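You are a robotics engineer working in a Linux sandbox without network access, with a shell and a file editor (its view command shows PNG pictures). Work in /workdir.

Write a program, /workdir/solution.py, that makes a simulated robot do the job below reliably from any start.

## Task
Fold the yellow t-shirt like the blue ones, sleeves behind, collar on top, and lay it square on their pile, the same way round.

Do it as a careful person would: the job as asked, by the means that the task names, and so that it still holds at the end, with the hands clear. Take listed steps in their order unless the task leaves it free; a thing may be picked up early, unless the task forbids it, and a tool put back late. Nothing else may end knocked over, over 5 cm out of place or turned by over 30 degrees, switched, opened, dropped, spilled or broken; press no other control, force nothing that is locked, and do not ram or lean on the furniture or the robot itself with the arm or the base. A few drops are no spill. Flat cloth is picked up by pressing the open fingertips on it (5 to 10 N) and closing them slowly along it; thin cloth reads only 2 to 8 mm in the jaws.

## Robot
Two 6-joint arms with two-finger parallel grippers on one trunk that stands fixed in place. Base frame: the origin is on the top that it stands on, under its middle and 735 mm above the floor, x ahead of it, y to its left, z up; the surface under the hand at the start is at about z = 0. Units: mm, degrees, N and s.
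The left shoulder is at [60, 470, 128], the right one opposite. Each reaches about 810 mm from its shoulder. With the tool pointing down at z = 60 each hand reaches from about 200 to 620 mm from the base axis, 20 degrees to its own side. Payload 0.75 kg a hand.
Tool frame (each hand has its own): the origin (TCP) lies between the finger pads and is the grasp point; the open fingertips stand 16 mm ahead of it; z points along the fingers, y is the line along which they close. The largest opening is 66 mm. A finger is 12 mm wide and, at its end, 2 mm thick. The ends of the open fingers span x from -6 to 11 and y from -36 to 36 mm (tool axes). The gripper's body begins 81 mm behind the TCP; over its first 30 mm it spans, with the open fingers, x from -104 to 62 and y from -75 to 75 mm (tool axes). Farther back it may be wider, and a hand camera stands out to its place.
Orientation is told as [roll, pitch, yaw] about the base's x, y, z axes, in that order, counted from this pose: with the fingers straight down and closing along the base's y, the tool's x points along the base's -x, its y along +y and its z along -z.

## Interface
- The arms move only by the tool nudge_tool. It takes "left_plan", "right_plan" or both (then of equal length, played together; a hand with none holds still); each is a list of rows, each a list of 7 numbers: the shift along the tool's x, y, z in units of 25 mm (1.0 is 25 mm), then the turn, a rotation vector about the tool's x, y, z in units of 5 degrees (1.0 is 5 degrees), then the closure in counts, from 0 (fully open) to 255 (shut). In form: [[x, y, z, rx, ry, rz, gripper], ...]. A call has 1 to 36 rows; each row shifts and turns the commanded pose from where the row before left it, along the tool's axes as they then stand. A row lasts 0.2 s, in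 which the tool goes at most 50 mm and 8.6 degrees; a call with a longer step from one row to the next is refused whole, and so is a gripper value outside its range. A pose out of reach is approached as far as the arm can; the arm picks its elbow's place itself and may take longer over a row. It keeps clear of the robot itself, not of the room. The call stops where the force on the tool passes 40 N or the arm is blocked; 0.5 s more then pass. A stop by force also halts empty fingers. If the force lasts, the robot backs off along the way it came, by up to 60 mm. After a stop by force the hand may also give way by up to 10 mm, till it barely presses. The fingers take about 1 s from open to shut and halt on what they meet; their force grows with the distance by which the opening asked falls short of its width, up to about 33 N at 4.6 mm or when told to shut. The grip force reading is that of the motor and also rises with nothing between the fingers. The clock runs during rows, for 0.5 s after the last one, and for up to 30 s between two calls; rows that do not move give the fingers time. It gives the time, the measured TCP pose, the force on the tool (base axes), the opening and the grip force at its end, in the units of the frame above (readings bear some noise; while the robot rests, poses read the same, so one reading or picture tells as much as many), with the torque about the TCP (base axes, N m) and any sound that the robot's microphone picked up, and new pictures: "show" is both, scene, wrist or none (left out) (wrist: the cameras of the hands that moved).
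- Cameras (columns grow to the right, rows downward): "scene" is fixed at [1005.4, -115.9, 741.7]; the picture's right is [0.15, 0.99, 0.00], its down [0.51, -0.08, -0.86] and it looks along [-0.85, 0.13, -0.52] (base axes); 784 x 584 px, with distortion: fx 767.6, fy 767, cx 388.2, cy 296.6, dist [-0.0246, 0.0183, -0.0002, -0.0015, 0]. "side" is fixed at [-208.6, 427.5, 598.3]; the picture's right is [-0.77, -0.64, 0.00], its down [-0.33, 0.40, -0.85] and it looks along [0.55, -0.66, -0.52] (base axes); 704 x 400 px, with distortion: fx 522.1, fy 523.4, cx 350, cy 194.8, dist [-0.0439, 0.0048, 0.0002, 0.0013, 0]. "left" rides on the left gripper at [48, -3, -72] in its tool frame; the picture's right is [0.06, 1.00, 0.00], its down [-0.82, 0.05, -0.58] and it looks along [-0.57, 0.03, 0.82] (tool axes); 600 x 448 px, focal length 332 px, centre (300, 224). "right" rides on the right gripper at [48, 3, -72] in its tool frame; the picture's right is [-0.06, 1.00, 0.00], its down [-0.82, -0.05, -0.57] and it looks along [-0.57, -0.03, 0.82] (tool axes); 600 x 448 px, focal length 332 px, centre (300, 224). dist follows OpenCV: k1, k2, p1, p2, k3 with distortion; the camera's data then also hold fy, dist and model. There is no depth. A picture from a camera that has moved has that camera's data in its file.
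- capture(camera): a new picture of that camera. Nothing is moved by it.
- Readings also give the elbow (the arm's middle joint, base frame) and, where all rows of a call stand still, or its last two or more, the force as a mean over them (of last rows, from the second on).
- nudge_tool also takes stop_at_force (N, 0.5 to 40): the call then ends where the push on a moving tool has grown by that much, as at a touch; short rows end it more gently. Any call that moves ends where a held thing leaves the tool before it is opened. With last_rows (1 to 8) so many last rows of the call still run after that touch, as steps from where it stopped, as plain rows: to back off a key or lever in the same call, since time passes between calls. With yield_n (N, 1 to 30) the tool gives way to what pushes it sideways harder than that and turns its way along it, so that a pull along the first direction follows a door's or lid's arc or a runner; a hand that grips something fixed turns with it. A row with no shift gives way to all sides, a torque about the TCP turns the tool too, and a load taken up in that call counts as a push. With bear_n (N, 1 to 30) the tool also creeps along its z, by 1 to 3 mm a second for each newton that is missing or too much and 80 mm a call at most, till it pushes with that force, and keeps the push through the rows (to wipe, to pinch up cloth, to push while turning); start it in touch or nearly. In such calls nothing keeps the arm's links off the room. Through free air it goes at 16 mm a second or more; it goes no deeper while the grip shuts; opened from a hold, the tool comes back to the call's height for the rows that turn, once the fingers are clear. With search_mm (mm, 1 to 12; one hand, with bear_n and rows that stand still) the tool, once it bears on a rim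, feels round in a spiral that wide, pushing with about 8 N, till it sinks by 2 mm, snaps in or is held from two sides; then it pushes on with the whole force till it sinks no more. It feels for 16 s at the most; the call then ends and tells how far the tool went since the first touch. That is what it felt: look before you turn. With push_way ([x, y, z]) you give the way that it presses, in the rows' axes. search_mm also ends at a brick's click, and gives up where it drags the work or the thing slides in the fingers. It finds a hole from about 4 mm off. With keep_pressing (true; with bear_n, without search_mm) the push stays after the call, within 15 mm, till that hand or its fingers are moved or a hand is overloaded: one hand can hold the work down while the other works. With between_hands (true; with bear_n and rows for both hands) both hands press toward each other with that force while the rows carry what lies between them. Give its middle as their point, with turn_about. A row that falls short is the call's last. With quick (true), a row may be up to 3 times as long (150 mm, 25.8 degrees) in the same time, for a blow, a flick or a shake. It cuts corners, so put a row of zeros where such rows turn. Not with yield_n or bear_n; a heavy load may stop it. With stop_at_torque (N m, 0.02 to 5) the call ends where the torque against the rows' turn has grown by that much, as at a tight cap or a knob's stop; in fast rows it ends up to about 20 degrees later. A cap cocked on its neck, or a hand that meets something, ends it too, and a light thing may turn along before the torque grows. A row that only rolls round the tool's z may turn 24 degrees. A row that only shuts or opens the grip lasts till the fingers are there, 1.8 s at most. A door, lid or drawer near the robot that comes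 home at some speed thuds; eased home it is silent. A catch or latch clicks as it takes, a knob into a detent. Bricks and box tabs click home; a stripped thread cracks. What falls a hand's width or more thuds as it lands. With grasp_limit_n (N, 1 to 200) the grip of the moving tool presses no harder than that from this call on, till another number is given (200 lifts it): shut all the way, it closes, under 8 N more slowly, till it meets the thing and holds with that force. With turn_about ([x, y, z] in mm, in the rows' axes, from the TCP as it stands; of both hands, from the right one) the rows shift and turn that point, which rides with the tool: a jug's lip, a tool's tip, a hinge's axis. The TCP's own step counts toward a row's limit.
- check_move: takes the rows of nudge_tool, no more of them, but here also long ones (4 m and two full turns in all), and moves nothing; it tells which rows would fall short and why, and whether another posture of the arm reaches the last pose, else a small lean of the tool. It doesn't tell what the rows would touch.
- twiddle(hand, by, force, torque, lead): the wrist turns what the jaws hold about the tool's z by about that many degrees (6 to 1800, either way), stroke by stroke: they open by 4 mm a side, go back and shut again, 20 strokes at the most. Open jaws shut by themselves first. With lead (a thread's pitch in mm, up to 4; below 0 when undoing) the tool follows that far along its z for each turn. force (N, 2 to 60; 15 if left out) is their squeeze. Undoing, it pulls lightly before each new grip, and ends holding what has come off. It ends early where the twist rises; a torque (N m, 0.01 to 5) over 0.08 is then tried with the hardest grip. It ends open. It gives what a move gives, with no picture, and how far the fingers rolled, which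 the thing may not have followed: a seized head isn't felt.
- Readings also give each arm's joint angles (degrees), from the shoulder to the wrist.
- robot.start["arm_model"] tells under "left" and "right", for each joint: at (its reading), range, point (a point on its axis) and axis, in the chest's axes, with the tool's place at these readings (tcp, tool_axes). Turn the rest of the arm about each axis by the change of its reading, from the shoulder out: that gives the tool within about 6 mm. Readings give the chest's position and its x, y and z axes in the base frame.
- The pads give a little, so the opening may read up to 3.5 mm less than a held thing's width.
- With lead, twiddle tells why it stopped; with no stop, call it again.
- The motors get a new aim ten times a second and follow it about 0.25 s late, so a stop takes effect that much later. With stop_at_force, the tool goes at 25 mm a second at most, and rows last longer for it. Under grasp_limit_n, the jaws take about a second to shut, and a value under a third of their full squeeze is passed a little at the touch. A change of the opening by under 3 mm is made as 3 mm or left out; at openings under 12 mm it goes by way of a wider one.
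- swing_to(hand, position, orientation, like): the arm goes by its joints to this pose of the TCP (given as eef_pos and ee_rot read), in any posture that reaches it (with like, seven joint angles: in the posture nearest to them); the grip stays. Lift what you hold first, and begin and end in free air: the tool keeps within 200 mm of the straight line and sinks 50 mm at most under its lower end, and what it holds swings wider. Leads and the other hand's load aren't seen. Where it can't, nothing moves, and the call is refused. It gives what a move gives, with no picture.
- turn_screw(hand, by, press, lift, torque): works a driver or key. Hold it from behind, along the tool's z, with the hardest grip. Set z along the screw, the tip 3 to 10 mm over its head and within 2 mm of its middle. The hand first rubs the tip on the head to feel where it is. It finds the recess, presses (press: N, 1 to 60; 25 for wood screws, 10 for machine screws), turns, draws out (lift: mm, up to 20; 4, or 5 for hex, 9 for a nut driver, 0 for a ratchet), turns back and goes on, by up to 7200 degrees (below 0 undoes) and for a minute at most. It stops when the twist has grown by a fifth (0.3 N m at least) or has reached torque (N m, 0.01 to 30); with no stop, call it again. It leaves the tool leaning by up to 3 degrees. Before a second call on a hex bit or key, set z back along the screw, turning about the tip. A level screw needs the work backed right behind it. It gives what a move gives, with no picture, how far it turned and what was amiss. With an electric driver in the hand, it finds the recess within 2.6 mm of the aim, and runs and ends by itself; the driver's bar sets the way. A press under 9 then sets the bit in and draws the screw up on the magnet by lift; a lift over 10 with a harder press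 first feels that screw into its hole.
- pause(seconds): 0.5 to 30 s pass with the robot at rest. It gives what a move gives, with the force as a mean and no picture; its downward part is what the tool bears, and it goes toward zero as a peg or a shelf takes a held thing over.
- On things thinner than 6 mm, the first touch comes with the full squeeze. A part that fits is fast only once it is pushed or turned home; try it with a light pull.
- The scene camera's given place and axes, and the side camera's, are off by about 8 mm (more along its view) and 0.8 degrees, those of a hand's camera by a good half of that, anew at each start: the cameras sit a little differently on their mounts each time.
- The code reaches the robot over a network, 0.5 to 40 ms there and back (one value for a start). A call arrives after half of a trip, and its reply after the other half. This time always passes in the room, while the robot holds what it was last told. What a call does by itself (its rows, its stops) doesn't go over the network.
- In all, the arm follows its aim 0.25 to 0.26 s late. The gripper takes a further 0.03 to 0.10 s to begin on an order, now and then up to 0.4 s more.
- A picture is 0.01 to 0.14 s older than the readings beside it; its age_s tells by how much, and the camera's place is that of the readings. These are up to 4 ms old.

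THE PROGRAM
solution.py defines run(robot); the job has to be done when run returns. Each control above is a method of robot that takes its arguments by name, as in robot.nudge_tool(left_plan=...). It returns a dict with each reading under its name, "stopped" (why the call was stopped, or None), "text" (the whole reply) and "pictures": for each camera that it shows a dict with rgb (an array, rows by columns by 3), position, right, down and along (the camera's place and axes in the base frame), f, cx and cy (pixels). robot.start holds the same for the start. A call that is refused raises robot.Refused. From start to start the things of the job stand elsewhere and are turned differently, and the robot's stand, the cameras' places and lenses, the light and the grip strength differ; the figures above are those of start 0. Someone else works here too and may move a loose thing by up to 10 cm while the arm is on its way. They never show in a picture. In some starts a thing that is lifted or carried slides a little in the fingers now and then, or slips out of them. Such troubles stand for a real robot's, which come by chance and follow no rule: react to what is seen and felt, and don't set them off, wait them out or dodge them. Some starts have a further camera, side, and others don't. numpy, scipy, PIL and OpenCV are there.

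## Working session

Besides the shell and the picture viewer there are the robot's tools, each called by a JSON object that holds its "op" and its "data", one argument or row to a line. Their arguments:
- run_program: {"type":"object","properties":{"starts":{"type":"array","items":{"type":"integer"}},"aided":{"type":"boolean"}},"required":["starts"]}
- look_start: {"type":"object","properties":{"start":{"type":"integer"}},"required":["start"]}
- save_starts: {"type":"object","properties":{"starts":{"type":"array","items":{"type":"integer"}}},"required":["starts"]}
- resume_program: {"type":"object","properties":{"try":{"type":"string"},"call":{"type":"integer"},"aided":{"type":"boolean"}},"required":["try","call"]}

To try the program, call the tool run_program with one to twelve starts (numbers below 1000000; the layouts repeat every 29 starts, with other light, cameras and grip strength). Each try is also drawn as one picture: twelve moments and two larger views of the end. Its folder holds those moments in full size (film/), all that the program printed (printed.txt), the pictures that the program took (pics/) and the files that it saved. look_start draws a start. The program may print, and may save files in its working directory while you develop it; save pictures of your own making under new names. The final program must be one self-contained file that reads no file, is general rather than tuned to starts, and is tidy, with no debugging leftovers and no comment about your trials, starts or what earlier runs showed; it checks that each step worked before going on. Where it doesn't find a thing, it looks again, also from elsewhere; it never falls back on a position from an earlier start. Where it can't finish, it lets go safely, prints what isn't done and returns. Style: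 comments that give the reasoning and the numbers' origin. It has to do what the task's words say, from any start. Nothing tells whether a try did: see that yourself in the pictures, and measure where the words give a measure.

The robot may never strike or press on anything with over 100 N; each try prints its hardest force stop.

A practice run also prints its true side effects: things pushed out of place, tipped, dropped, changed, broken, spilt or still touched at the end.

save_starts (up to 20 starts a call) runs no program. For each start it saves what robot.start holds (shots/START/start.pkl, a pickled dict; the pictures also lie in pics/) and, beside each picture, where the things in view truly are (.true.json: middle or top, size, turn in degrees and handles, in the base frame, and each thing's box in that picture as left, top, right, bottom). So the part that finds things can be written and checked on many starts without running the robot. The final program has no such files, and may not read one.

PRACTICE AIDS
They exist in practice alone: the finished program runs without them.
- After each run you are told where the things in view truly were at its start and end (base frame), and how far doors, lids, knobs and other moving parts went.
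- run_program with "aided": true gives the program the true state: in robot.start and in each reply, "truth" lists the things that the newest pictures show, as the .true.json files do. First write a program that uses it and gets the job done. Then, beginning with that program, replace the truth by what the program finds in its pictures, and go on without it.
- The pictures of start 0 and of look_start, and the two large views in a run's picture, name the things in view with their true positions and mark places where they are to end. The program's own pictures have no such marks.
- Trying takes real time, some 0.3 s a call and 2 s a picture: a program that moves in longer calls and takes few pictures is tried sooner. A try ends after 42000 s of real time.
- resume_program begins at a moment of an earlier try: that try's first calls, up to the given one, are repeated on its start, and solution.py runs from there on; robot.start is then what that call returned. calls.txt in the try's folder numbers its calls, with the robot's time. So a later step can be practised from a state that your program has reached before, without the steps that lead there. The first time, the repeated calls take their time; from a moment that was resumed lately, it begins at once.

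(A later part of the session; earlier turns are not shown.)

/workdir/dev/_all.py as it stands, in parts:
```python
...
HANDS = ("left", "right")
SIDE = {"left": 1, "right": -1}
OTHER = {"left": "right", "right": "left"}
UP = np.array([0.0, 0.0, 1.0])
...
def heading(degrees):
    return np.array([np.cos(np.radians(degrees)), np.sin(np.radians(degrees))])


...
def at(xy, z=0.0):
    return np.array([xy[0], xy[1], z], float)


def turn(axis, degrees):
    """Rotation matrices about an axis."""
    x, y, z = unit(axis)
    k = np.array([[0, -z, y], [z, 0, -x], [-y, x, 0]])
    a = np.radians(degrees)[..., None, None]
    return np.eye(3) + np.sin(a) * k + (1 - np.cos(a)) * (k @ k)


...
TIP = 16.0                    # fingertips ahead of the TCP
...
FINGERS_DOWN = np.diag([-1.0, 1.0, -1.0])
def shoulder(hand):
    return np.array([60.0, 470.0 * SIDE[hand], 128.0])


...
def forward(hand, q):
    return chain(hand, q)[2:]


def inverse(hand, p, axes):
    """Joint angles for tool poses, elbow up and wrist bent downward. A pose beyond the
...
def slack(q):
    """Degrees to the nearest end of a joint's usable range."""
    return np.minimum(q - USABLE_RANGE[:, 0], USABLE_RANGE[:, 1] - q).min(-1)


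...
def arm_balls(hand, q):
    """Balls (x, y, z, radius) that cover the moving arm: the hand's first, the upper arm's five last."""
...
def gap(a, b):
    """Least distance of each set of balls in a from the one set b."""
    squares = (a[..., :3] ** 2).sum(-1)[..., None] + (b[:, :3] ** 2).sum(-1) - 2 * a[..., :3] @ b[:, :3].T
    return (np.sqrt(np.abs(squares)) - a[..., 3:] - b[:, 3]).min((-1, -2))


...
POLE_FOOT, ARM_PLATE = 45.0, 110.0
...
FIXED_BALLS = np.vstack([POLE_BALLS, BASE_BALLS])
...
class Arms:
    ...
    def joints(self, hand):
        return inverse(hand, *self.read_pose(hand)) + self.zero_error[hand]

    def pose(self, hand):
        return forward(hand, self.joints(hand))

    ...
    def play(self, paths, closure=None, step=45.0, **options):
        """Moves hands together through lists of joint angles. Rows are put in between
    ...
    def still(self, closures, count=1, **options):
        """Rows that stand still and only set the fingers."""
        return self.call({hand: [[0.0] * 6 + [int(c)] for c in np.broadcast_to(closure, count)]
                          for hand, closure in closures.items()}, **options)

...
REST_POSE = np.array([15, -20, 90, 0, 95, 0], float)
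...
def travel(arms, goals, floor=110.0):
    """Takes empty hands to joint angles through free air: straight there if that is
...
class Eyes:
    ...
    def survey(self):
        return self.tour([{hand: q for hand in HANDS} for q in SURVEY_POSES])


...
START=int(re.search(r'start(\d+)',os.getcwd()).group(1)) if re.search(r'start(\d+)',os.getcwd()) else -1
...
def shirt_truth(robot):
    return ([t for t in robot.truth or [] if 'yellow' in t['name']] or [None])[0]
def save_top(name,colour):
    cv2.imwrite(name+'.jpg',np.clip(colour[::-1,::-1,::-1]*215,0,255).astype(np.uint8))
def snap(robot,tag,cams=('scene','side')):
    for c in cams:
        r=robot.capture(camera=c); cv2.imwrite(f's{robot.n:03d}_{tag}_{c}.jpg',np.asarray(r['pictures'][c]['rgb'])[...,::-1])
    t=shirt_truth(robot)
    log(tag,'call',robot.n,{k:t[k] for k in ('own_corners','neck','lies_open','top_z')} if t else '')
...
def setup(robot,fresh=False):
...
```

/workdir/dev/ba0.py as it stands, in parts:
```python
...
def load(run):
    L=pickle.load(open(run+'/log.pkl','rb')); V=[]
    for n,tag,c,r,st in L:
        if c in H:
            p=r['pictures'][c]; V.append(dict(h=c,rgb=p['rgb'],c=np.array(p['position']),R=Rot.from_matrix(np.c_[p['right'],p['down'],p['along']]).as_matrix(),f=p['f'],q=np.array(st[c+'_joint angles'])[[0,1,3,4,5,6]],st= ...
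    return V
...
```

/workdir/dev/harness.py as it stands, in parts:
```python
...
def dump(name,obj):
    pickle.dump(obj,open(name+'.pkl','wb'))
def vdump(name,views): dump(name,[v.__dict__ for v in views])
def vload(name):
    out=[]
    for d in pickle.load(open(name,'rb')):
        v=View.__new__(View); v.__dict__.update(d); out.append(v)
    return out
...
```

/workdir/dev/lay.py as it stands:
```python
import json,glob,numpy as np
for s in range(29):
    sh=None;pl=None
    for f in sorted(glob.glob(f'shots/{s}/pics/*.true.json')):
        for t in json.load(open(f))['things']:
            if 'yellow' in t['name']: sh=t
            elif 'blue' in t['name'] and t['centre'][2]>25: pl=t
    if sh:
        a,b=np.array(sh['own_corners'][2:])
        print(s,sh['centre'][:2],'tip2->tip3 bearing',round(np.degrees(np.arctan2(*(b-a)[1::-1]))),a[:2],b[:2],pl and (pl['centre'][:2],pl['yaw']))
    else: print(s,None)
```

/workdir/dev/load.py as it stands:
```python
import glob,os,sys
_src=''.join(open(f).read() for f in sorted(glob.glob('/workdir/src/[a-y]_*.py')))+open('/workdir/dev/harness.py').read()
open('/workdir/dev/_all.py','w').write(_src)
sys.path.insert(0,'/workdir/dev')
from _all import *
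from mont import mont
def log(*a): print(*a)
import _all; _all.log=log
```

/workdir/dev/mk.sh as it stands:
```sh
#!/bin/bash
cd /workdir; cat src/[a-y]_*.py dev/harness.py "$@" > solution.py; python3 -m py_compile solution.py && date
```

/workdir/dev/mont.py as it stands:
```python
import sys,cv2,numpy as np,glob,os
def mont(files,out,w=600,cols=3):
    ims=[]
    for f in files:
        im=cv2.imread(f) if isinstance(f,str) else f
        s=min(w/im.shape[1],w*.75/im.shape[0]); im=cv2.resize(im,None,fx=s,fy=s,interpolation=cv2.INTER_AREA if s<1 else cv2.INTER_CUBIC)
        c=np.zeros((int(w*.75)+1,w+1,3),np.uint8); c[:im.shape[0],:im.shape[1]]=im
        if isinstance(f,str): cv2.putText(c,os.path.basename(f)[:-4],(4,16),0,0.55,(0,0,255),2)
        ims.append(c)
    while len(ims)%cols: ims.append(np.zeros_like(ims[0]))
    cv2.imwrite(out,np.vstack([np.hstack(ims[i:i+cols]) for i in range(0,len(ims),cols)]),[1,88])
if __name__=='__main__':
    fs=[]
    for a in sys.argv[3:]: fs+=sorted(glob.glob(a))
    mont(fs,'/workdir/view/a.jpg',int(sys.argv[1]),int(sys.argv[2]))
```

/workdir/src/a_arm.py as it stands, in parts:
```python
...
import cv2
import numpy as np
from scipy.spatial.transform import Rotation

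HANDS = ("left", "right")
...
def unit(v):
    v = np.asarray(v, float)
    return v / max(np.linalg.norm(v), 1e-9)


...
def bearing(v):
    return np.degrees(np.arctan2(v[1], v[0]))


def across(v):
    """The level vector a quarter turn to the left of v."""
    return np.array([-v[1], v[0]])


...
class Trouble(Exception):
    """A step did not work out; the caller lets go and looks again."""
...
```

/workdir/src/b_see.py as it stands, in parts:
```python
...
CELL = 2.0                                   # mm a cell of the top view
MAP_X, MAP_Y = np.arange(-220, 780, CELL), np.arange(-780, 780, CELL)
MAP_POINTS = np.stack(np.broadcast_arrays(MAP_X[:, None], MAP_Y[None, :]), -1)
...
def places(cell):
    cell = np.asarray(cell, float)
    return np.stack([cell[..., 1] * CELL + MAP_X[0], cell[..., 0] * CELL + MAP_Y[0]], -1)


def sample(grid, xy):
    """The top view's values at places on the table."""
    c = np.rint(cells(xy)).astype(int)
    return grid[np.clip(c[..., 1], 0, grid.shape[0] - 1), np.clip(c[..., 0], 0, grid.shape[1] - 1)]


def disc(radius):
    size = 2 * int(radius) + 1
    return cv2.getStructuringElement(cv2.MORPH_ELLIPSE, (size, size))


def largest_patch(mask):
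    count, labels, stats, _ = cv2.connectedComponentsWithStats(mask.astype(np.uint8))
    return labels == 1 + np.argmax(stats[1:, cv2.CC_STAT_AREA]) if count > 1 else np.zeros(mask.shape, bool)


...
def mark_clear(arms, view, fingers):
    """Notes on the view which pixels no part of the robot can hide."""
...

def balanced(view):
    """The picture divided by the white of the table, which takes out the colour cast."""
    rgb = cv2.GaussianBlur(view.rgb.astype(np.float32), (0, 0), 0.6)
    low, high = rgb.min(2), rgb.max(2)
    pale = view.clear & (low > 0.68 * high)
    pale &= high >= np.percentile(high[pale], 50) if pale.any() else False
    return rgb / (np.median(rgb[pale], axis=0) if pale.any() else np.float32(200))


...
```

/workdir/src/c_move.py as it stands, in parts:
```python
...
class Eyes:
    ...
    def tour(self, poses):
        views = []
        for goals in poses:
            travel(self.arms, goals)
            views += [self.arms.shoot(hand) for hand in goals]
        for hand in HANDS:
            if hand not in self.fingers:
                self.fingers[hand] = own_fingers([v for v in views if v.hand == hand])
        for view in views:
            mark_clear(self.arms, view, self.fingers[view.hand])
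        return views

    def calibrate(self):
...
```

View /workdir/view/a.jpg

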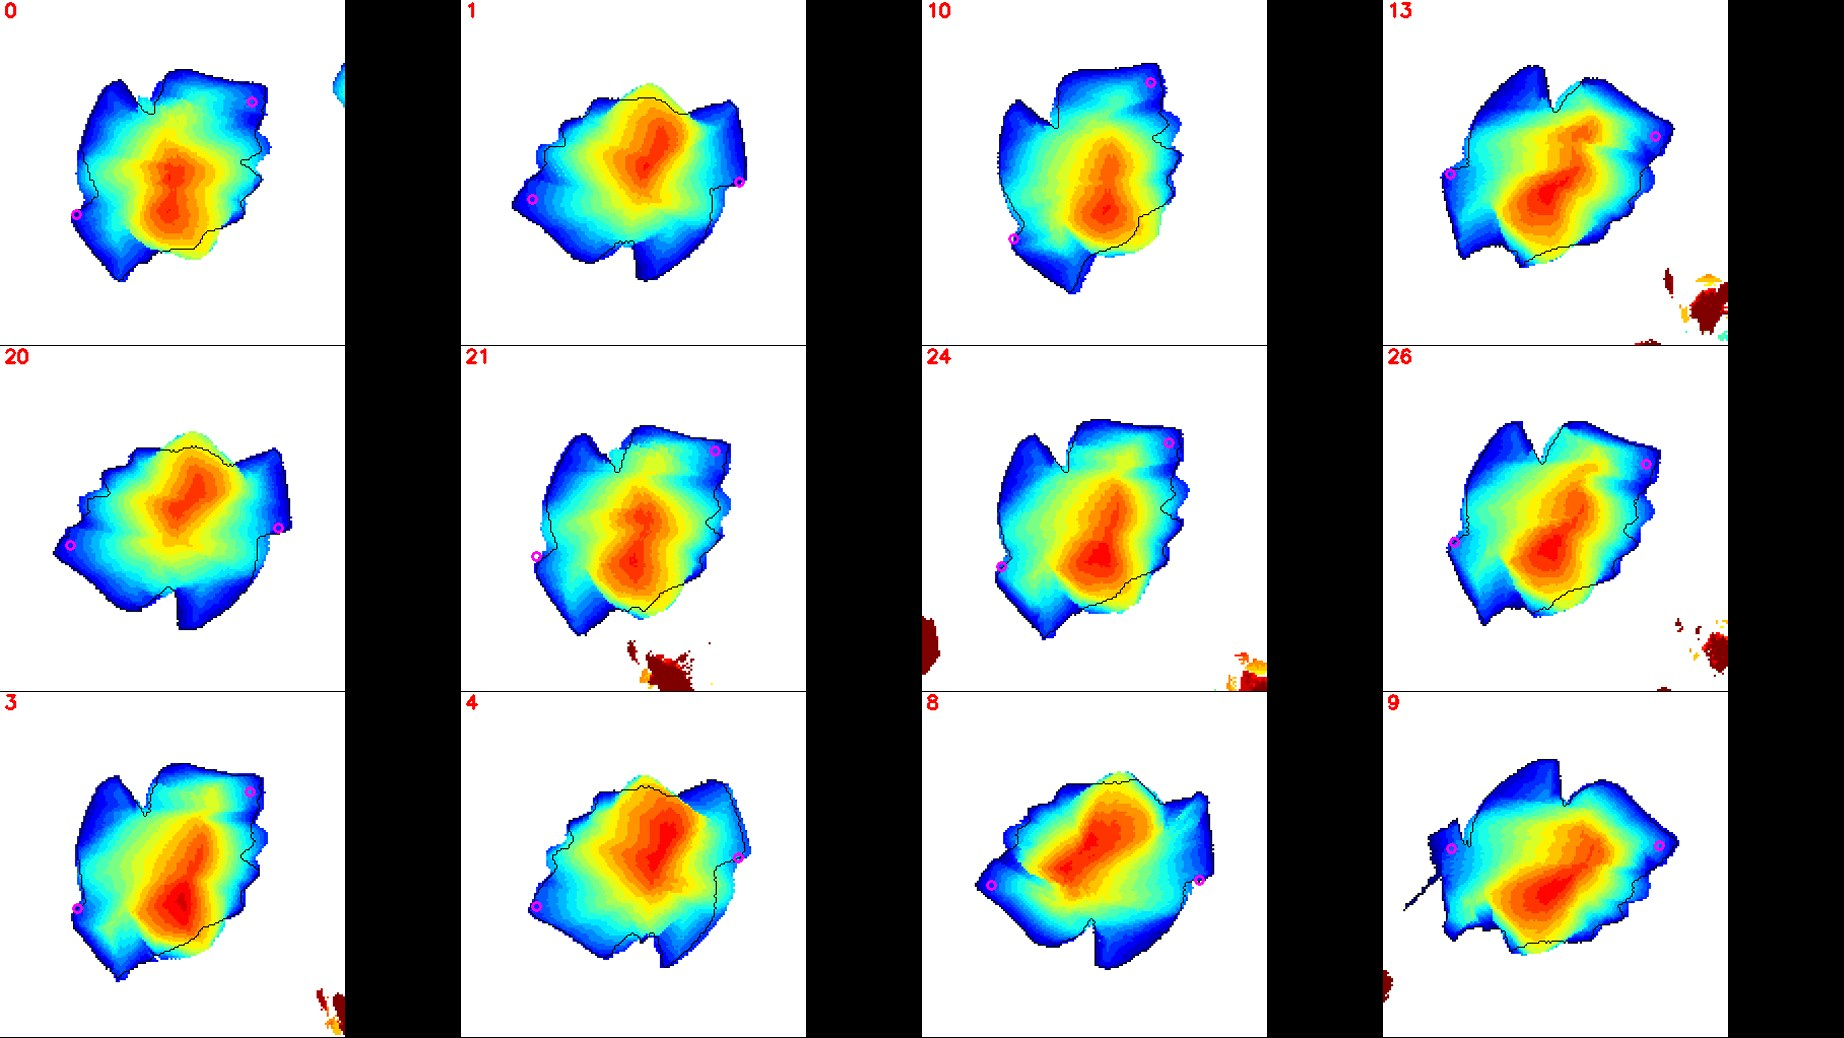

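```bash
cd /workdir && python3 - <<'E'
s=open('src/a_arm.py').read()
s=s.replace("import numpy as np\n","import numpy as np\nfrom scipy import ndimage\n")
open('src/a_arm.py','w').write(s)
s=open('src/b_see.py').read()
a=s.index('def balanced(view):')
s=s[:a]+'''def mark_colours(view):
    """Notes on the view its colours as shares of the table's white, which takes out the
    colour cast, and which pixels show what. In such shares of red, green and blue the
    shirt is 1 : 0.88 : 0.44, its print 1 : 0.41 : 0.32 and the pile 0.5 : 0.73 : 1."""
    rgb = cv2.GaussianBlur(view.rgb.astype(np.float32), (0, 0), 0.6)
    low, high = rgb.min(2), rgb.max(2)
    pale = view.clear & (low > 0.68 * high)
    pale &= high >= np.percentile(high[pale], 50) if pale.any() else False
    view.colour = rgb / (np.median(rgb[pale], axis=0) if pale.any() else np.float32(200))
    r, g, b = np.moveaxis(view.colour, -1, 0) + 0.02
    view.printed = (r > 1.6 * g) & (r > 0.25)
    warm = view.printed | (r > 0.97 * g) & (b < 0.72 * r) & (g > 1.25 * b) & (r > 0.12)
    # Other colours of the print and dark creases count where the shirt surrounds them.
    view.shirt = warm | ndimage.binary_fill_holes(warm) & ((b < 0.8 * g) | (b < 0.25))
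    view.blue = (b > 1.35 * r) & (b > 1.12 * g)


def project(view, image, height, points=MAP_POINTS):
    """An image of the view laid on the level plane at this height, and how well each cell
    is seen: 0 where hidden, and the more, the nearer and the more from above."""
    points = np.dstack([points, np.full(points.shape[:2], height)])
    pixels = view.pixels(points).astype(np.float32)
    seen = cv2.remap(view.clear.astype(np.float32), pixels, None, cv2.INTER_LINEAR) > 0.99
    distance = np.linalg.norm(points - view.place, axis=2)
    quality = seen * (view.place[2] - height) / distance * (500.0 / distance) ** 2
    return cv2.remap(image.astype(np.float32), pixels, None, cv2.INTER_LINEAR), quality.astype(np.float32)


def top_view(views, height=2.0):
    """The colours of each cell from the view that sees it best, and whether any does."""
    colour = np.zeros(MAP_POINTS.shape[:2] + (3,), np.float32)
    best = np.zeros(MAP_POINTS.shape[:2], np.float32)
    for view in views:
        laid, quality = project(view, view.colour, height)
        colour[quality > best] = laid[quality > best]
        best = np.maximum(best, quality)
    return colour, best > 0


def footprint(views, kind, height):
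    """The cells that the shirt or the blue pile fills at this height. One picture shows a
    tall thing stretched away from the camera, so a cell counts only if no view sees past it."""
    found = np.zeros(MAP_POINTS.shape[:2], bool)
    bare = found.copy()
    for view in views:
        laid, quality = project(view, np.dstack([getattr(view, kind), view.shirt | view.blue]), height)
        found |= (quality > 0) & (laid[..., 0] > 0.5)
        bare |= (quality > 0) & (laid[..., 1] < 0.5)
    return largest_patch(cv2.morphologyEx(np.uint8(found & ~bare), cv2.MORPH_OPEN, disc(2)))


def area(mask):
    return mask.sum() * CELL ** 2


def rim(mask, spacing=3.0):
    """A patch's outline as evenly spaced places, counter-clockwise seen from above."""
    points = places(max(cv2.findContours(np.uint8(mask), cv2.RETR_EXTERNAL, cv2.CHAIN_APPROX_NONE)[0], key=len)[:, 0])
    points = ndimage.gaussian_filter1d(points, 1.0, axis=0, mode="wrap")
    ring = np.vstack([points, points[:1]])
    along = np.r_[0, np.cumsum(np.linalg.norm(np.diff(ring, axis=0), axis=1))]
    return np.stack([np.interp(np.arange(0, along[-1], spacing), along, ring[:, k]) for k in (0, 1)], 1)


class Frame:
    """A garment's own axes on the table: u across it, v toward its collar."""

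    def __init__(self, origin, forward):
        self.origin, self.v = np.asarray(origin, float), unit(forward)
        self.u = -across(self.v)

    def place(self, uv):
        return self.origin + np.asarray(uv, float) @ np.array([self.u, self.v])

    def local(self, xy):
        return (np.asarray(xy, float) - self.origin) @ np.array([self.u, self.v]).T

    def grid(self, width, length, spacing=CELL):
        """Places that cover a rectangle about the origin: rows along v, columns along u."""
        u, v = (np.arange(-size / 2, size / 2 + 1e-6, spacing) for size in (width, length))
        return self.place(np.stack(np.broadcast_arrays(u[None, :], v[:, None]), -1))


def box_of(mask):
    """The frame (v along the longer side), width and length of the least rectangle round a patch."""
    a, b, c, _ = cv2.boxPoints(cv2.minAreaRect(np.float32(rim(mask))))
    short, long = sorted((b - a, c - b), key=np.linalg.norm)
    return Frame((a + c) / 2, long), np.linalg.norm(short) + CELL, np.linalg.norm(long) + CELL


def fine_detail(image):
    """Light and dark lines some 3 to 8 cells wide, as shares of the brightness around them."""
    return cv2.GaussianBlur(image, (0, 0), 1.0) / (cv2.GaussianBlur(image, (0, 0), 4.0) + 0.02) - 1


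def surface_height(views, points, heights):
    """The height at which the views, laid on these places, agree best on the weave and seams."""
    scores = []
    for height in heights:
        total, weight, own = 0.0, 0.0, 0.0
        for view in views:
            laid, quality = project(view, view.colour.sum(2), height, points)
            quality = cv2.erode(quality, disc(6))
            detail = np.tanh(fine_detail(laid) / 0.02) * quality
            total, own, weight = total + detail, own + detail ** 2, weight + quality
        scores.append((total ** 2 - own).sum() / ((weight ** 2).sum() + 1e-9))
    return heights[np.argmax(ndimage.gaussian_filter1d(scores, 1.0))]


class Pile:
    """The blue pile's top: its frame, width, length and height."""

    def __init__(self, views, height=None):
        self.mask = footprint(views, "blue", height or 30.0)
        if area(self.mask) < 100 ** 2:
            raise Trouble("the blue pile is not in view")
        frame, width, length = box_of(self.mask)
        if height is None:
            height = surface_height(views, frame.grid(width - 50, length - 50), np.arange(10.0, 100, 3))
            self.mask = footprint(views, "blue", height)
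            frame, width, length = box_of(self.mask)
        # The collar's rib and seams are the only lines on the top, so they tell its end.
        lines = fine_detail(sample(top_view(views, height)[0].sum(2), frame.grid(0.55 * width, length - 44))) ** 2
        third = len(lines) // 3
        self.frame = Frame(frame.origin, frame.v if lines[-third:].mean() > lines[:third].mean() else -frame.v)
        self.width, self.length, self.height = width, length, height
        tops = self.frame.grid(width - 40, length - 40, spacing=(width - 40) / 4).reshape(-1, 2)
        self.balls = np.c_[tops, np.full(len(tops), height - 22), np.full(len(tops), 28)]


def table_edge(views):
    """How far ahead the table ends: where its pale top falls off most across the whole width."""
    colour, seen = top_view(views, 0.0)
    middle = np.abs(MAP_Y) < 300
    pale = np.where(seen, colour.min(2), 0)[:, middle]
    drop = np.mean(np.clip(pale[:-4] - pale[4:], 0, 0.25), axis=1)
    return MAP_X[2 + np.argmax(drop * (MAP_X[2:-2] > 300))]
'''
open('src/b_see.py','w').write(s)
s=open('src/c_move.py').read()
s=s.replace("            mark_clear(self.arms, view, self.fingers[view.hand])\n","            mark_clear(self.arms, view, self.fingers[view.hand])\n            mark_colours(view)\n")
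open('src/c_move.py','w').write(s)
s=open('dev/harness.py').read()
s=s.replace("def vdump(name,views): dump(name,[v.__dict__ for v in views])","def vdump(name,views): dump(name,[{k:x for k,x in v.__dict__.items() if k not in('colour','printed','shirt','blue')} for v in views])")
s=s.replace("v.__dict__.update(d); out.append(v)","v.__dict__.update(d); mark_colours(v); out.append(v)")
open('dev/harness.py','w').write(s)
s=open('dev/load.py').read()
s+='''
import json
def start_truth(s):
    out={}
    for f in sorted(glob.glob(f'/workdir/shots/{s%29}/pics/*.true.json')):
        for t in json.load(open(f))['things']:
            if 'yellow' in t['name']: out['shirt']=t
            elif 'blue' in t['name'] and t['centre'][2]>25: out['pile']=t
    return out
'''
open('dev/load.py','w').write(s)
E
cat > /tmp/t.py <<'E'
import sys; sys.path.insert(0,'/workdir/dev')
from load import *
for d in sorted(glob.glob('/workdir/runs/007_start*')):
    s=int(d.split('start')[1]); T=start_truth(s); vs=vload(d+'/v0.pkl'); cal=vload(d+'/calviews.pkl')
    t0=time.time(); p=Pile(vs); t1=time.time()
    m=footprint(vs,'shirt',3); r=rim(m); D=np.linalg.norm(r[:,None]-r,axis=2); i,j=np.unravel_index(D.argmax(),D.shape)
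    a,b=np.array(T['shirt']['own_corners'][2:])[:,:2]; F=Frame(a,b-a)
    x=r-r.mean(0); ccw=(x[:,0]*np.roll(x[:,1],-1)-x[:,1]*np.roll(x[:,0],-1)).sum()
    print(s,'pile',p.frame.origin-T['pile']['centre'][:2],round(bearing(p.frame.v)-T['pile']['yaw']),round(p.width),round(p.length),p.height,'edge',table_edge(vs),'tips',*sorted([F.local(r[i]),F.local(r[j])],key=lambda p:p[1]),round(D.max()),round(t1-t0,1),ccw>0)
E
python3 /tmp/t.py
```

```text
0 pile [6.2 1.5] 91 181 215 40.0 edge 656.0 tips [  7.1 -17.4] [-74.2 207.6] 239 0.9 True
1 pile [ 2.7 -0.2] 92 179 215 43.0 edge 556.0 tips [  6. -19.] [-74.3 205.5] 238 0.9 True
10 pile [4.1 4. ] 92 179 212 40.0 edge 660.0 tips [ 10.3 -17.1] [-84.2 207.7] 244 0.8 True
13 pile [ 3.1 -0.1] 90 183 217 37.0 edge 662.0 tips [  7.9 -17.6] [-82.3 210.8] 246 0.8 True
20 pile [-0.8 -2.8] -270 180 215 34.0 edge 504.0 tips [  8.9 -14.4] [-70.2 212.5] 240 0.7 True
21 pile [-7.4  3.1] 91 179 211 34.0 edge 646.0 tips [ -0.3 -12.9] [-86.5 212.6] 241 0.7 True
24 pile [-0.7  0.4] 92 178 218 37.0 edge 610.0 tips [  5.3 -14.6] [-85.2 213.7] 246 0.7 True
26 pile [2.2 4.1] 91 180 215 37.0 edge 660.0 tips [  8.2 -15.1] [-83.3 210.1] 243 0.9 True
3 pile [2.9 2.7] 90 184 218 37.0 edge 562.0 tips [  8.2 -14.8] [-82.  215.1] 247 0.9 True
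4 pile [  3.7 -10.7] 89 193 238 37.0 edge 518.0 tips [ 5.9 -6. ] [-73.6 206.8] 227 0.8 True
8 pile [ 7.6 -4.4] 89 182 212 37.0 edge 560.0 tips [  1.4 -15.4] [-78.9 213.8] 243 0.8 True
9 pile [0.8 2.4] 90 180 215 34.0 edge 658.0 tips [  4.1 -16.7] [-80.8 210.1] 242 0.8 True
```

```bash
cd /workdir && cat > src/d_grip.py <<'E'


# ----------------------------------------------------------- fingertip paths

SHUT = 255
LOOSE, FIRM, EXACT = 0.3, 4.0, 100.0       # how closely a stop's closing direction and pitch are kept


def stop(xy, z, closing, pitch=0.0, firmness=LOOSE):
    """A point on a path of the fingertips. The fingers close along the compass bearing
    closing; with a pitch they also point that way, by so many degrees from straight down."""
    return np.array([xy[0], xy[1], z, closing, pitch, np.log(firmness)])


def stop_axes(closing, pitch):
    return turn(Z, closing - 90) @ turn(X, pitch) @ FINGERS_DOWN


# How the tool may depart from a stop's axes to reach it: lean (about the closing direction,
# which keeps both tips level), pitch and roll, each with the hand either way round.
TILTS = (-70, -57, -45, -34, -24, -15, -7, 0, 7, 15, 24, 34, 45, 57, 70)
DEPARTURES = np.array(list(itertools.product(TILTS, TILTS, (-50, -25, 0, 25, 50))), float)
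DEPARTURE_AXES = [turn(Y, DEPARTURES[:, 0]) @ turn(X, DEPARTURES[:, 1]) @ turn(Z, DEPARTURES[:, 2] + flip)
                  for flip in (0, 180)]
IMPOSSIBLE = 1000.0


def short_of(value, wanted):
    return np.maximum(wanted - value, 0)


def postures(hand, point, obstacles):
    """The best joint angles that bring the fingertips to a stop, and their costs."""
    found = []
    for departure in DEPARTURE_AXES:
        axes = stop_axes(*point[3:5]) @ departure
        q = inverse(hand, point[:3] - TIP * axes[..., 2], axes)
        cost = (DEPARTURES / 30) ** 2 @ [0.6, np.exp(point[5]), np.exp(point[5])]
        # Near a straight elbow the joints' friction reads as tens of newtons and stops the arm.
        cost += (short_of(q[:, 2], 55) / 15) ** 2 + (short_of(slack(q), 12) / 6) ** 2 + IMPOSSIBLE * (slack(q) < 3)
        best = np.argsort(cost)[:160]
        found.append((q[best], cost[best]))
    q, cost = (np.concatenate(column) for column in zip(*found))
    balls = arm_balls(hand, q)[:, 1:-5]
    room, over_table = gap(balls, obstacles), (balls[..., 2] - balls[..., 3]).min(1)
    cost += (short_of(room, 35) / 10) ** 2 + (short_of(over_table, 12) / 6) ** 2
    return q, cost + IMPOSSIBLE * ((room < 5) | (over_table < 0))


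def cheapest_path(hand, points, obstacles, start):
    """One posture for each point, chosen for the whole path at once (dynamic programming),
    so that no wrist joint runs into its end with the cloth in the hand."""
    stages = [postures(hand, point, near) for point, near in zip(points, obstacles)]
    if start is not None:
        stages[0] = start[None], np.zeros(1)
    total, back = stages[0][1], []
    for (before, _), (q, cost) in zip(stages, stages[1:]):
        change = (before ** 2).sum(1)[:, None] + (q ** 2).sum(1) - 2 * before @ q.T
        ways = total[:, None] + change / 20 ** 2 + IMPOSSIBLE * (change > 75 ** 2)
        back.append(ways.argmin(0))
        total = ways.min(0) + cost
    chosen = [total.argmin()]
    for pointers in back[::-1]:
        chosen.append(pointers[chosen[-1]])
    return np.array([q[i] for (q, _), i in zip(stages, chosen[::-1])]), total.min()


def tip_of(hand, q):
    p, axes = forward(hand, q)
    return p + TIP * axes[:, 2]


class Plan:
    """Joint paths that take one or both hands' fingertips through lists of stops, together.
    A hand without stops is taken to rest. start: the joint angles at the first stops, if given."""

    def __init__(self, stops, pile, start=None, spacing=40.0):
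        self.stops = {hand: np.array(way) for hand, way in stops.items()}
        lengths = np.max([np.linalg.norm(np.diff(way[:, :5] * [1, 1, 1, 2, 2], axis=0), axis=1)
                          for way in self.stops.values()], axis=0)
        self.marks = np.r_[0, np.cumsum(np.maximum(np.ceil(lengths / spacing), 1))].astype(int)
        points = {hand: np.stack([np.interp(np.arange(self.marks[-1] + 1), self.marks, column) for column in way.T], 1)
                  for hand, way in self.stops.items()}
        self.cost = np.inf
        for order in itertools.permutations(stops):
            other = OTHER[order[0]]
            # The hand that is planned first leaves room for an upright other hand.
            others = [np.array([[*(p[:3] + UP * up), 40] for up in (50, 110, 180)]) for p in points[other]] \
                if other in stops else [arm_balls(other, REST_POSE)] * (self.marks[-1] + 1)
            paths, cost = {}, 0.0
            for hand in order:
                obstacles = [np.vstack([FIXED_BALLS, pile.balls, balls]) for balls in others]
                paths[hand], own = cheapest_path(hand, points[hand], obstacles, start and start[hand])
                others, cost = arm_balls(hand, paths[hand]), cost + own
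            if cost < self.cost:
                self.paths, self.cost = paths, cost
        self.done = 0

    def follow(self, arms, upto=-1, **options):
        """Moves on to the stop of that number."""
        end = self.marks[upto]
        paths = {hand: path[min(self.done + 1, end):end + 1] for hand, path in self.paths.items()}
        self.done = end
        if not arms.play(paths, **options):
            raise Trouble(arms.state["stopped"] or "a hand fell short of its path")

    def settle(self, arms, within=2.5):
        """Friction leaves the hands some mm short after a move; up to two more take that out."""
        goals = {hand: path[self.done] for hand, path in self.paths.items()}
        for _ in range(2):
            if max(np.linalg.norm(tip_of(h, q) - tip_of(h, arms.joints(h))) for h, q in goals.items()) > within:
                arms.play({hand: [q] for hand, q in goals.items()})


# ---------------------------------------------------------------- gripping

def closure_for(opening):
    return int(round(255 * (1 - opening / 66.0)))


HOVER = 110.0
PINCHED = 3       # the number of the stop at which a plan that begins with approach() has the cloth


def approach(xy, closing, pitch=0.0, z=0.0):
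    """The stops down to a pinch."""
    return [stop(xy, z + up, closing, pitch, firmness)
            for up, firmness in ((HOVER, FIRM), (35, EXACT), (14, EXACT), (3, EXACT))]


def pinch(arms, plan, opening, force=6.0, rows=1):
    """Presses the open fingertips on the cloth, as the task says, and closes them."""
    goals = {hand: plan.paths[hand][0] if hand in plan.paths else REST_POSE for hand in HANDS}
    travel(arms, goals, floor=HOVER - 30)
    ajar = {hand: closure_for(opening) for hand in plan.paths}
    plan.follow(arms, 1, closure=ajar)
    plan.follow(arms, 2)
    plan.settle(arms)
    arms.still(ajar, 2, bear_n=force)
    arms.still({hand: np.linspace(ajar[hand], SHUT, rows + 1)[1:] for hand in ajar}, rows, bear_n=force)
    plan.done = plan.marks[PINCHED]
    return {hand: arms.width(hand) for hand in ajar}


def tips(arms):
    return {hand: tip_of(hand, arms.joints(hand)) for hand in HANDS}


def pull_taut(arms, widest, force=3.0):
    """Draws the hands apart, in turn, until the cloth between them pulls back. Returns their distance."""
    for hand in itertools.islice(itertools.cycle(HANDS), 4):
        before = tips(arms)
        outward = unit(at(before[hand] - before[OTHER[hand]]))
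        way = [float(v) for v in outward @ arms.pose(hand)[1]]
        arms.still({hand: SHUT}, bear_n=force, push_way=way)
        after = tips(arms)
        apart = np.linalg.norm(after["left"] - after["right"])
        if (after[hand] - before[hand]) @ outward < 55 or apart > widest:
            break
    return apart
E
cat > src/e_spread.py <<'E'


# --------------------------------------------------------- opening the shirt

BODY_WIDTH, BODY_LENGTH, SPAN = 305.0, 430.0, 490.0


def room_map(pile):
    """For each cell, the distance to the pile, the pole's foot and the arms' plates."""
    room = ndimage.distance_transform_edt(~pile.mask) * CELL - 6
    for xy, radius in [((0, 0), POLE_FOOT)] + [(shoulder(hand)[:2], ARM_PLATE) for hand in HANDS]:
        room = np.minimum(room, np.linalg.norm(MAP_POINTS - xy, axis=2) - radius)
    return room


def reach_cost(hand, xy):
    """Upright fingers reach the table from 230 to 560 mm from the shoulder; leaning, to 700."""
    distance = np.linalg.norm(xy - shoulder(hand)[:2], axis=-1)
    return (short_of(distance, 260) / 25) ** 2 + (short_of(-distance, -560) / 45) ** 2 + IMPOSSIBLE * (distance > 700)


def lay_spots(pile, edge, width, depth, directions, by_hem):
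    """Where to lay the hanging shirt, the best first: frames whose origin is where the hands
    end up, and whose v runs along the cloth that trails behind them."""
    room = room_map(pile)
    origins = np.stack(np.meshgrid(np.arange(60, 660, 10), np.arange(-300, 301, 15)), -1).reshape(-1, 1, 2)
    half = BODY_WIDTH / 2
    cloth = [(u, v) for u in np.linspace(-half, half, 7) for v in np.linspace(0, depth - 20, 8)]
    cloth += [(s * u, v) for s in (-1, 1) for u, v in ([(SPAN / 2, depth - 60), (SPAN / 2 - 40, depth - 140)]
                                                       if by_hem else [(width / 2, 0), (width / 2 - 30, 70)])]
    spots = []
    for direction in directions:
        frame = Frame((0, 0), heading(direction))
        points = origins + frame.place(cloth)
        free = sample(room, points).min(1)
        cost = (short_of(free, 50) / 25) ** 2 + (short_of(free, 12) / 3) ** 2
        cost += (short_of(edge - points[..., 0].max(1), 15) / 8) ** 2
        for side in (-1, 1):
            hand = "left" if side * frame.u[1] > 0 else "right"
            held = origins + frame.place([(side * width / 2, 0), (side * width / 2, depth + 20)])
            cost += reach_cost(hand, held[:, 0]) + reach_cost(hand, held[:, 1]) / 3
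            cost += (short_of(sample(room, held[:, 0]), 60) / 20) ** 2
            later = [(side * 85, 0), (side * 85, depth - 30)] if by_hem else [(side * half, depth - 60)]
            cost += reach_cost(hand, origins + frame.place(later)).sum(1)
        start = origins[:, 0] + frame.place((0, depth + 40))
        cost += (short_of(np.linalg.norm(start, axis=1), 80) / 10) ** 2 + (short_of(start[:, 0], 60) / 10) ** 2
        cost += (np.sin(np.radians(direction)) / 0.4) ** 2
        spots.append((cost.min(), Frame(origins[cost.argmin(), 0], frame.v)))
    return sorted(spots, key=lambda spot: spot[0])


def near_bearing(degrees, near, period=360.0):
    return near + (degrees - near + period / 2) % period - period / 2


def hanging_stops(centre, line, width, z, closing, pitch=0.0, firmness=LOOSE):
    """One stop for each hand; line points from the right hand to the left."""
    return {hand: stop(centre + SIDE[hand] * line * width / 2, z, closing, pitch, firmness) for hand in HANDS}


def laying_stops(frame, width, depth, drag):
    """Stops that lay hanging cloth on the table. Its lower end touches down while the hands
    already move along, and they go farther than they sink, so that it is drawn out straight."""
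    line = frame.u * np.sign(frame.u[1])
    closing = bearing(line) - 90
    lean = 1 if heading(closing) @ frame.v > 0 else -1
    steps = [(depth + drag, depth + 25, 0, LOOSE), (depth + drag - 50, depth - 30, 0, LOOSE),
             (45, 40, 35, 1.0), (0, 10, 35, FIRM), (-15, 45, 35, 1.0), (-15, HOVER, 20, LOOSE)]
    return [hanging_stops(frame.place((0, v)), line, width, z, closing, lean * pitch, firmness)
            for v, z, pitch, firmness in steps]
E
cat > dev/e6.py <<'E'
VAR={0:(3,20,1),1:(2,14,1),3:(5,28,1),4:(3,20,2),8:(2,28,1),9:(5,14,2),10:(3,20,1),11:(3,14,1),13:(2,20,1),19:(3,28,2),20:(5,20,1),26:(3,20,1)}
def look(robot,eyes,tag):
    views=eyes.survey(); vdump('v_'+tag,views); save_top('top_'+tag,top_view(views)[0]); snap(robot,tag,('scene',)); return views
MID=np.array([330.,0]); LINE=np.array([0,1.])
def spread(robot,arms,pile,edge,grips,opening,by_hem,dirs,tag,force,rows):
    depth=BODY_LENGTH-(10 if by_hem else 40); best=None
    for order in (grips,grips[::-1]):
        G=dict(zip(HANDS,order)); d=G['left'][0]-G['right'][0]; w=np.linalg.norm(d)
        if d[1]<-0.3*w: continue
        S={}
        for h,(xy,cl) in G.items():
            cl=near_bearing(cl,bearing(d)-90,180); S[h]=approach(xy,cl)+[stop(xy,70,cl)]
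        guess=BODY_WIDTH if by_hem else 450
        spot=lay_spots(pile,edge,guess,depth,dirs,by_hem)[0][1]
        for st in [hanging_stops(MID,LINE,w,depth+30,0),hanging_stops(MID,LINE,guess,depth+30,0)]+laying_stops(spot,guess,depth,50):
            for h in HANDS: S[h].append(st[h])
        t=time.process_time(); p=Plan(S,pile); log('plan',p.cost,time.process_time()-t)
        if best is None or p.cost<best.cost: best=p
    log('pinch',pinch(arms,best,opening,rows=rows),{h:best.stops[h][3][:2] for h in HANDS},tips(arms)); snap(robot,tag+'pinch',HANDS)
    best.follow(arms,5); snap(robot,tag+'up',('scene',))
    w=pull_taut(arms,470,force); log('taut',w); snap(robot,tag+'taut',('scene','side'))
    c,spot=lay_spots(pile,edge,w-12,depth,dirs,by_hem)[0]; log('spot',c,spot.origin,bearing(spot.v))
    tp=tips(arms); S={h:[stop(tp[h],tp[h][2],0)] for h in HANDS}
    for st in laying_stops(spot,w-12,depth,50):
        for h in HANDS: S[h].append(st[h])
    p=Plan(S,pile,{h:arms.joints(h) for h in HANDS}); log('plan',p.cost)
    p.follow(arms,4); snap(robot,tag+'laid',HANDS)
    arms.still({h:closure_for(30) for h in HANDS}); p.follow(arms,closure={h:0 for h in HANDS})
    return spot
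def run(robot):
    robot,arms,eyes=setup(robot); force,bite,rows=VAR[START]; log('VAR',VAR[START])
    views=look(robot,eyes,'0'); pile=Pile(views); edge=table_edge(views)
    m=footprint(views,'shirt',3); r=rim(m); D=np.linalg.norm(r[:,None]-r,axis=2); i,j=np.unravel_index(D.argmax(),D.shape)
    d=unit(r[j]-r[i]); grips=[(r[i]+d*11,bearing(d)+90),(r[j]-d*11,bearing(d)+90)]
    near=list(range(-50,51,10)); far=list(range(130,231,10))
    spot=spread(robot,arms,pile,edge,grips,40,False,near+far,'a',force,rows)
    views=look(robot,eyes,'1'); m=footprint(views,'shirt',3); r=rim(m); L=spot.local(r)
    cs=[r[np.argmax(L@[s,1.2])] for s in (-1,1)]
    T=[np.array(p[:2]) for p in shirt_truth(robot)['own_corners'][:2]]
    if np.linalg.norm(T[0]-cs[0])+np.linalg.norm(T[1]-cs[1])>np.linalg.norm(T[1]-cs[0])+np.linalg.norm(T[0]-cs[1]): T=T[::-1]
    log('corners',cs,'truth',T)
    cs=[c if np.linalg.norm(c-t)<45 else r[np.linalg.norm(r-t,axis=1).argmin()] for c,t in zip(cs,T)]
    e=unit(cs[1]-cs[0]); n=across(e)*np.sign(across(e)@(r.mean(0)-cs[0])); opening=bite+10
    grips=[(c+s*e*15+n*(bite-opening/2),bearing(n)) for c,s in zip(cs,(1,-1))]
    spread(robot,arms,pile,edge,grips,opening,True,near if pile.frame.origin[1]>0 else far,'b',force,rows)
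    look(robot,eyes,'2')
E
cat > /tmp/t.py <<'E'
import sys; sys.path.insert(0,'/workdir/dev')
from load import *
MID=np.array([330.,0]); LINE=np.array([0,1.])
near=list(range(-50,51,10)); far=list(range(130,231,10))
for d in sorted(glob.glob('/workdir/runs/007_start*')):
    s=int(d.split('start')[1]); vs=vload(d+'/v0.pkl'); pile=Pile(vs); edge=table_edge(vs)
    m=footprint(vs,'shirt',3); r=rim(m); D=np.linalg.norm(r[:,None]-r,axis=2); i,j=np.unravel_index(D.argmax(),D.shape)
    d=unit(r[j]-r[i]); grips=sorted([(r[i]+d*11,bearing(d)+90),(r[j]-d*11,bearing(d)+90)],key=lambda g:-g[0][1])
    t=time.time(); c1,s1=lay_spots(pile,edge,450,390,near+far,False)[0]; c2,s2=lay_spots(pile,edge,280,420,near if pile.frame.origin[1]>0 else far,True)[0]; t1=time.time()-t
    G=dict(zip(HANDS,grips)); d=G['left'][0]-G['right'][0]; w=np.linalg.norm(d); S={}
    for h,(xy,cl) in G.items():
        cl=near_bearing(cl,bearing(d)-90,180); S[h]=approach(xy,cl)+[stop(xy,70,cl)]
    for st in [hanging_stops(MID,LINE,w,420,0),hanging_stops(MID,LINE,450,420,0)]+laying_stops(s1,450,390,50):
        for h in HANDS: S[h].append(st[h])
    t=time.time(); p=Plan(S,pile); t2=time.time()-t
    S={h:[st[h] for st in laying_stops(s2,280,420,50)] for h in HANDS}; p2=Plan(S,pile)
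    print(s,edge,f'spot1 {c1:.0f}',s1.origin,round(bearing(s1.v)),f'spot2 {c2:.0f}',s2.origin,round(bearing(s2.v)),f'plan {p.cost:.0f} n={p.marks[-1]} plan2 {p2.cost:.0f} t {t1:.1f} {t2:.1f}')
print(np.c_[p.paths['left'],p.paths['right']].round().astype(int))
E
python3 /tmp/t.py
```

```text
0 656.0 spot1 0 [560.   0.] 180 spot2 2 [510.  15.] 170 plan 51 n=45 plan2 26 t 0.2 0.6
1 556.0 spot1 0 [150.   0.] 0 spot2 0 [90.  0.] 0 plan 55 n=45 plan2 31 t 0.2 0.6
10 660.0 spot1 2 [570.  15.] 170 spot2 4 [510.  45.] 170 plan 61 n=47 plan2 30 t 0.2 0.7
13 662.0 spot1 2 [570.  15.] 170 spot2 5 [500.   0.] 160 plan 57 n=47 plan2 43 t 0.2 0.8
20 504.0 spot1 0 [110.   0.] 0 spot2 0 [ 90. -15.] 0 plan 50 n=44 plan2 31 t 0.2 0.7
21 646.0 spot1 1 [560.  30.] 180 spot2 2 [510.  15.] 170 plan 58 n=46 plan2 26 t 0.2 0.7
24 610.0 spot1 2 [550.   0.] 170 spot2 5 [500.   0.] 160 plan 60 n=47 plan2 43 t 0.2 0.6
26 660.0 spot1 3 [200. 285.] -30 spot2 15 [510.  30.] 150 plan 99 n=51 plan2 56 t 0.2 0.8
3 562.0 spot1 3 [550.  60.] 180 spot2 5 [510.  45.] 170 plan 58 n=47 plan2 30 t 0.2 0.7
4 518.0 spot1 0 [130.   0.] 0 spot2 0 [90.  0.] 0 plan 60 n=46 plan2 31 t 0.2 0.7
8 560.0 spot1 2 [ 500. -105.] 170 spot2 2 [ 80. -60.] 0 plan 50 n=47 plan2 45 t 0.2 0.7
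9 658.0 spot1 2 [590.  30.] 170 spot2 8 [490.  30.] 160 plan 62 n=46 plan2 45 t 0.2 0.7
[[ 62 -31 139   0  73  -6  73  40  51   4  73 -38]
 [ 62 -28 144   0  64  -6  71  45  48  10  76 -42]
 [ 62 -23 149   0  54  -6  71  46  53  10  69 -44]
 [ 62 -19 151   0  48  -6  71  47  55  11  66 -44]
 [ 62 -17 152   0  45  -6  71  48  56  11  65 -44]
 [ 62 -23 149   0  54  -6  71  46  53  10  70 -43]
 [ 62 -28 145   0  63  -6  73  41  57   4  66 -39]
 [ 61 -26 137   0  69 -10  71  36  60   4  68 -38]
 [ 59 -23 129   0  74 -13  70  32  61   4  71 -38]
 [ 58 -20 121   0  79 -16  69  28  62   4  74 -37]
 [ 57 -17 112   0  84 -19  67  25  61   3  77 -37]
 [ 56 -13 103   0  90 -21  65  23  60   3  82 -36]
 [ 56  -8  93   0  95 -24  64  21  57   3  86 -36]
 [ 59  -5  85  -7  98 -23  62  20  53   3  91 -36]
 [ 57  -4  78  -3  97 -27  63  14  56  -4  89 -32]
 [ 60  -1  69 -11  99 -26  61  15  50  -4  95 -33]
 [ 64   3  61 -20 100 -27  64  10  52 -14  93 -30]
 [ 61   5  53 -15  97 -29  67   7  54 -24  90 -27]
 [ 57   7  46  -8  94 -31  63   2  57 -20  86 -25]
 [ 53  -1  56  -6  92 -34  62   1  56 -23  94 -31]
 [ 52  -1  53 -10 101 -39  60  -1  57 -26  99 -38]
 [ 50  -2  53 -15 107 -45  59  -4  60 -29 103 -43]
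 [ 46  -2  51  -6 115 -48  59  -3  55 -18 109 -37]
 [ 47  -8  58  -6 114 -49  67  -2  55 -22 111 -29]
 [ 48 -13  64  -6 114 -49  68  -4  56 -11 110 -21]
 [ 48 -18  69  -5 114 -50  69  -9  63  -1 102 -14]
 [ 50 -23  72  -5 115 -50  72  -7  60   4 103  -8]
 [ 52 -28  76  -5 116 -51  76  -5  59   9 103  -2]
 [ 45 -28  83  -3 109 -55  71   0  57  10 109  -5]
 [ 43 -20  81  -4 113 -59  68   4  56   9 114  -8]
 [ 35 -12  79   1 115 -64  62   3  63  12 110 -14]
 [ 32  -7  80   2 112 -67  61   8  62   6 112 -17]
 [ 30  -1  79   3 111 -70  55   9  66   8 109 -22]
 [ 28   6  76   4 109 -72  50  11  68  11 106 -27]
 [ 26  13  72   4 109 -73  46  15  69  12 104 -32]
 [ 25  21  66   5 110 -74  42  20  67  14 104 -36]
 [ 21  28  61  11 110 -76  38  25  64  16 104 -40]
 [ 20  31  59  10 104 -77  35  32  59  17 105 -43]
 [ 20  34  59   9  97 -77  34  35  59  13 101 -45]
 [ 13  41  54  24  95 -77  29  38  58  19  96 -49]
 [ 14  43  54  22  87 -77  24  43  58  26  92 -53]
 [ 15  45  55  20  77 -76  24  46  55  23  88 -53]
 [ 12  50  51  28  75 -75  20  47  58  30  80 -56]
 [  9  55  48  38  73 -75  19  53  49  29  83 -56]
 [ 13  49  50  25  67 -71  20  47  52  24  78 -52]
 [ 16  43  54  17  62 -75  22  40  59  20  72 -53]
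 [ 18  37  59   8  57 -76  21  40  52  22  79 -55]]
```

```bash
cd /workdir && dev/mk.sh dev/e6.py
```

```text
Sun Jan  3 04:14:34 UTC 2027
```

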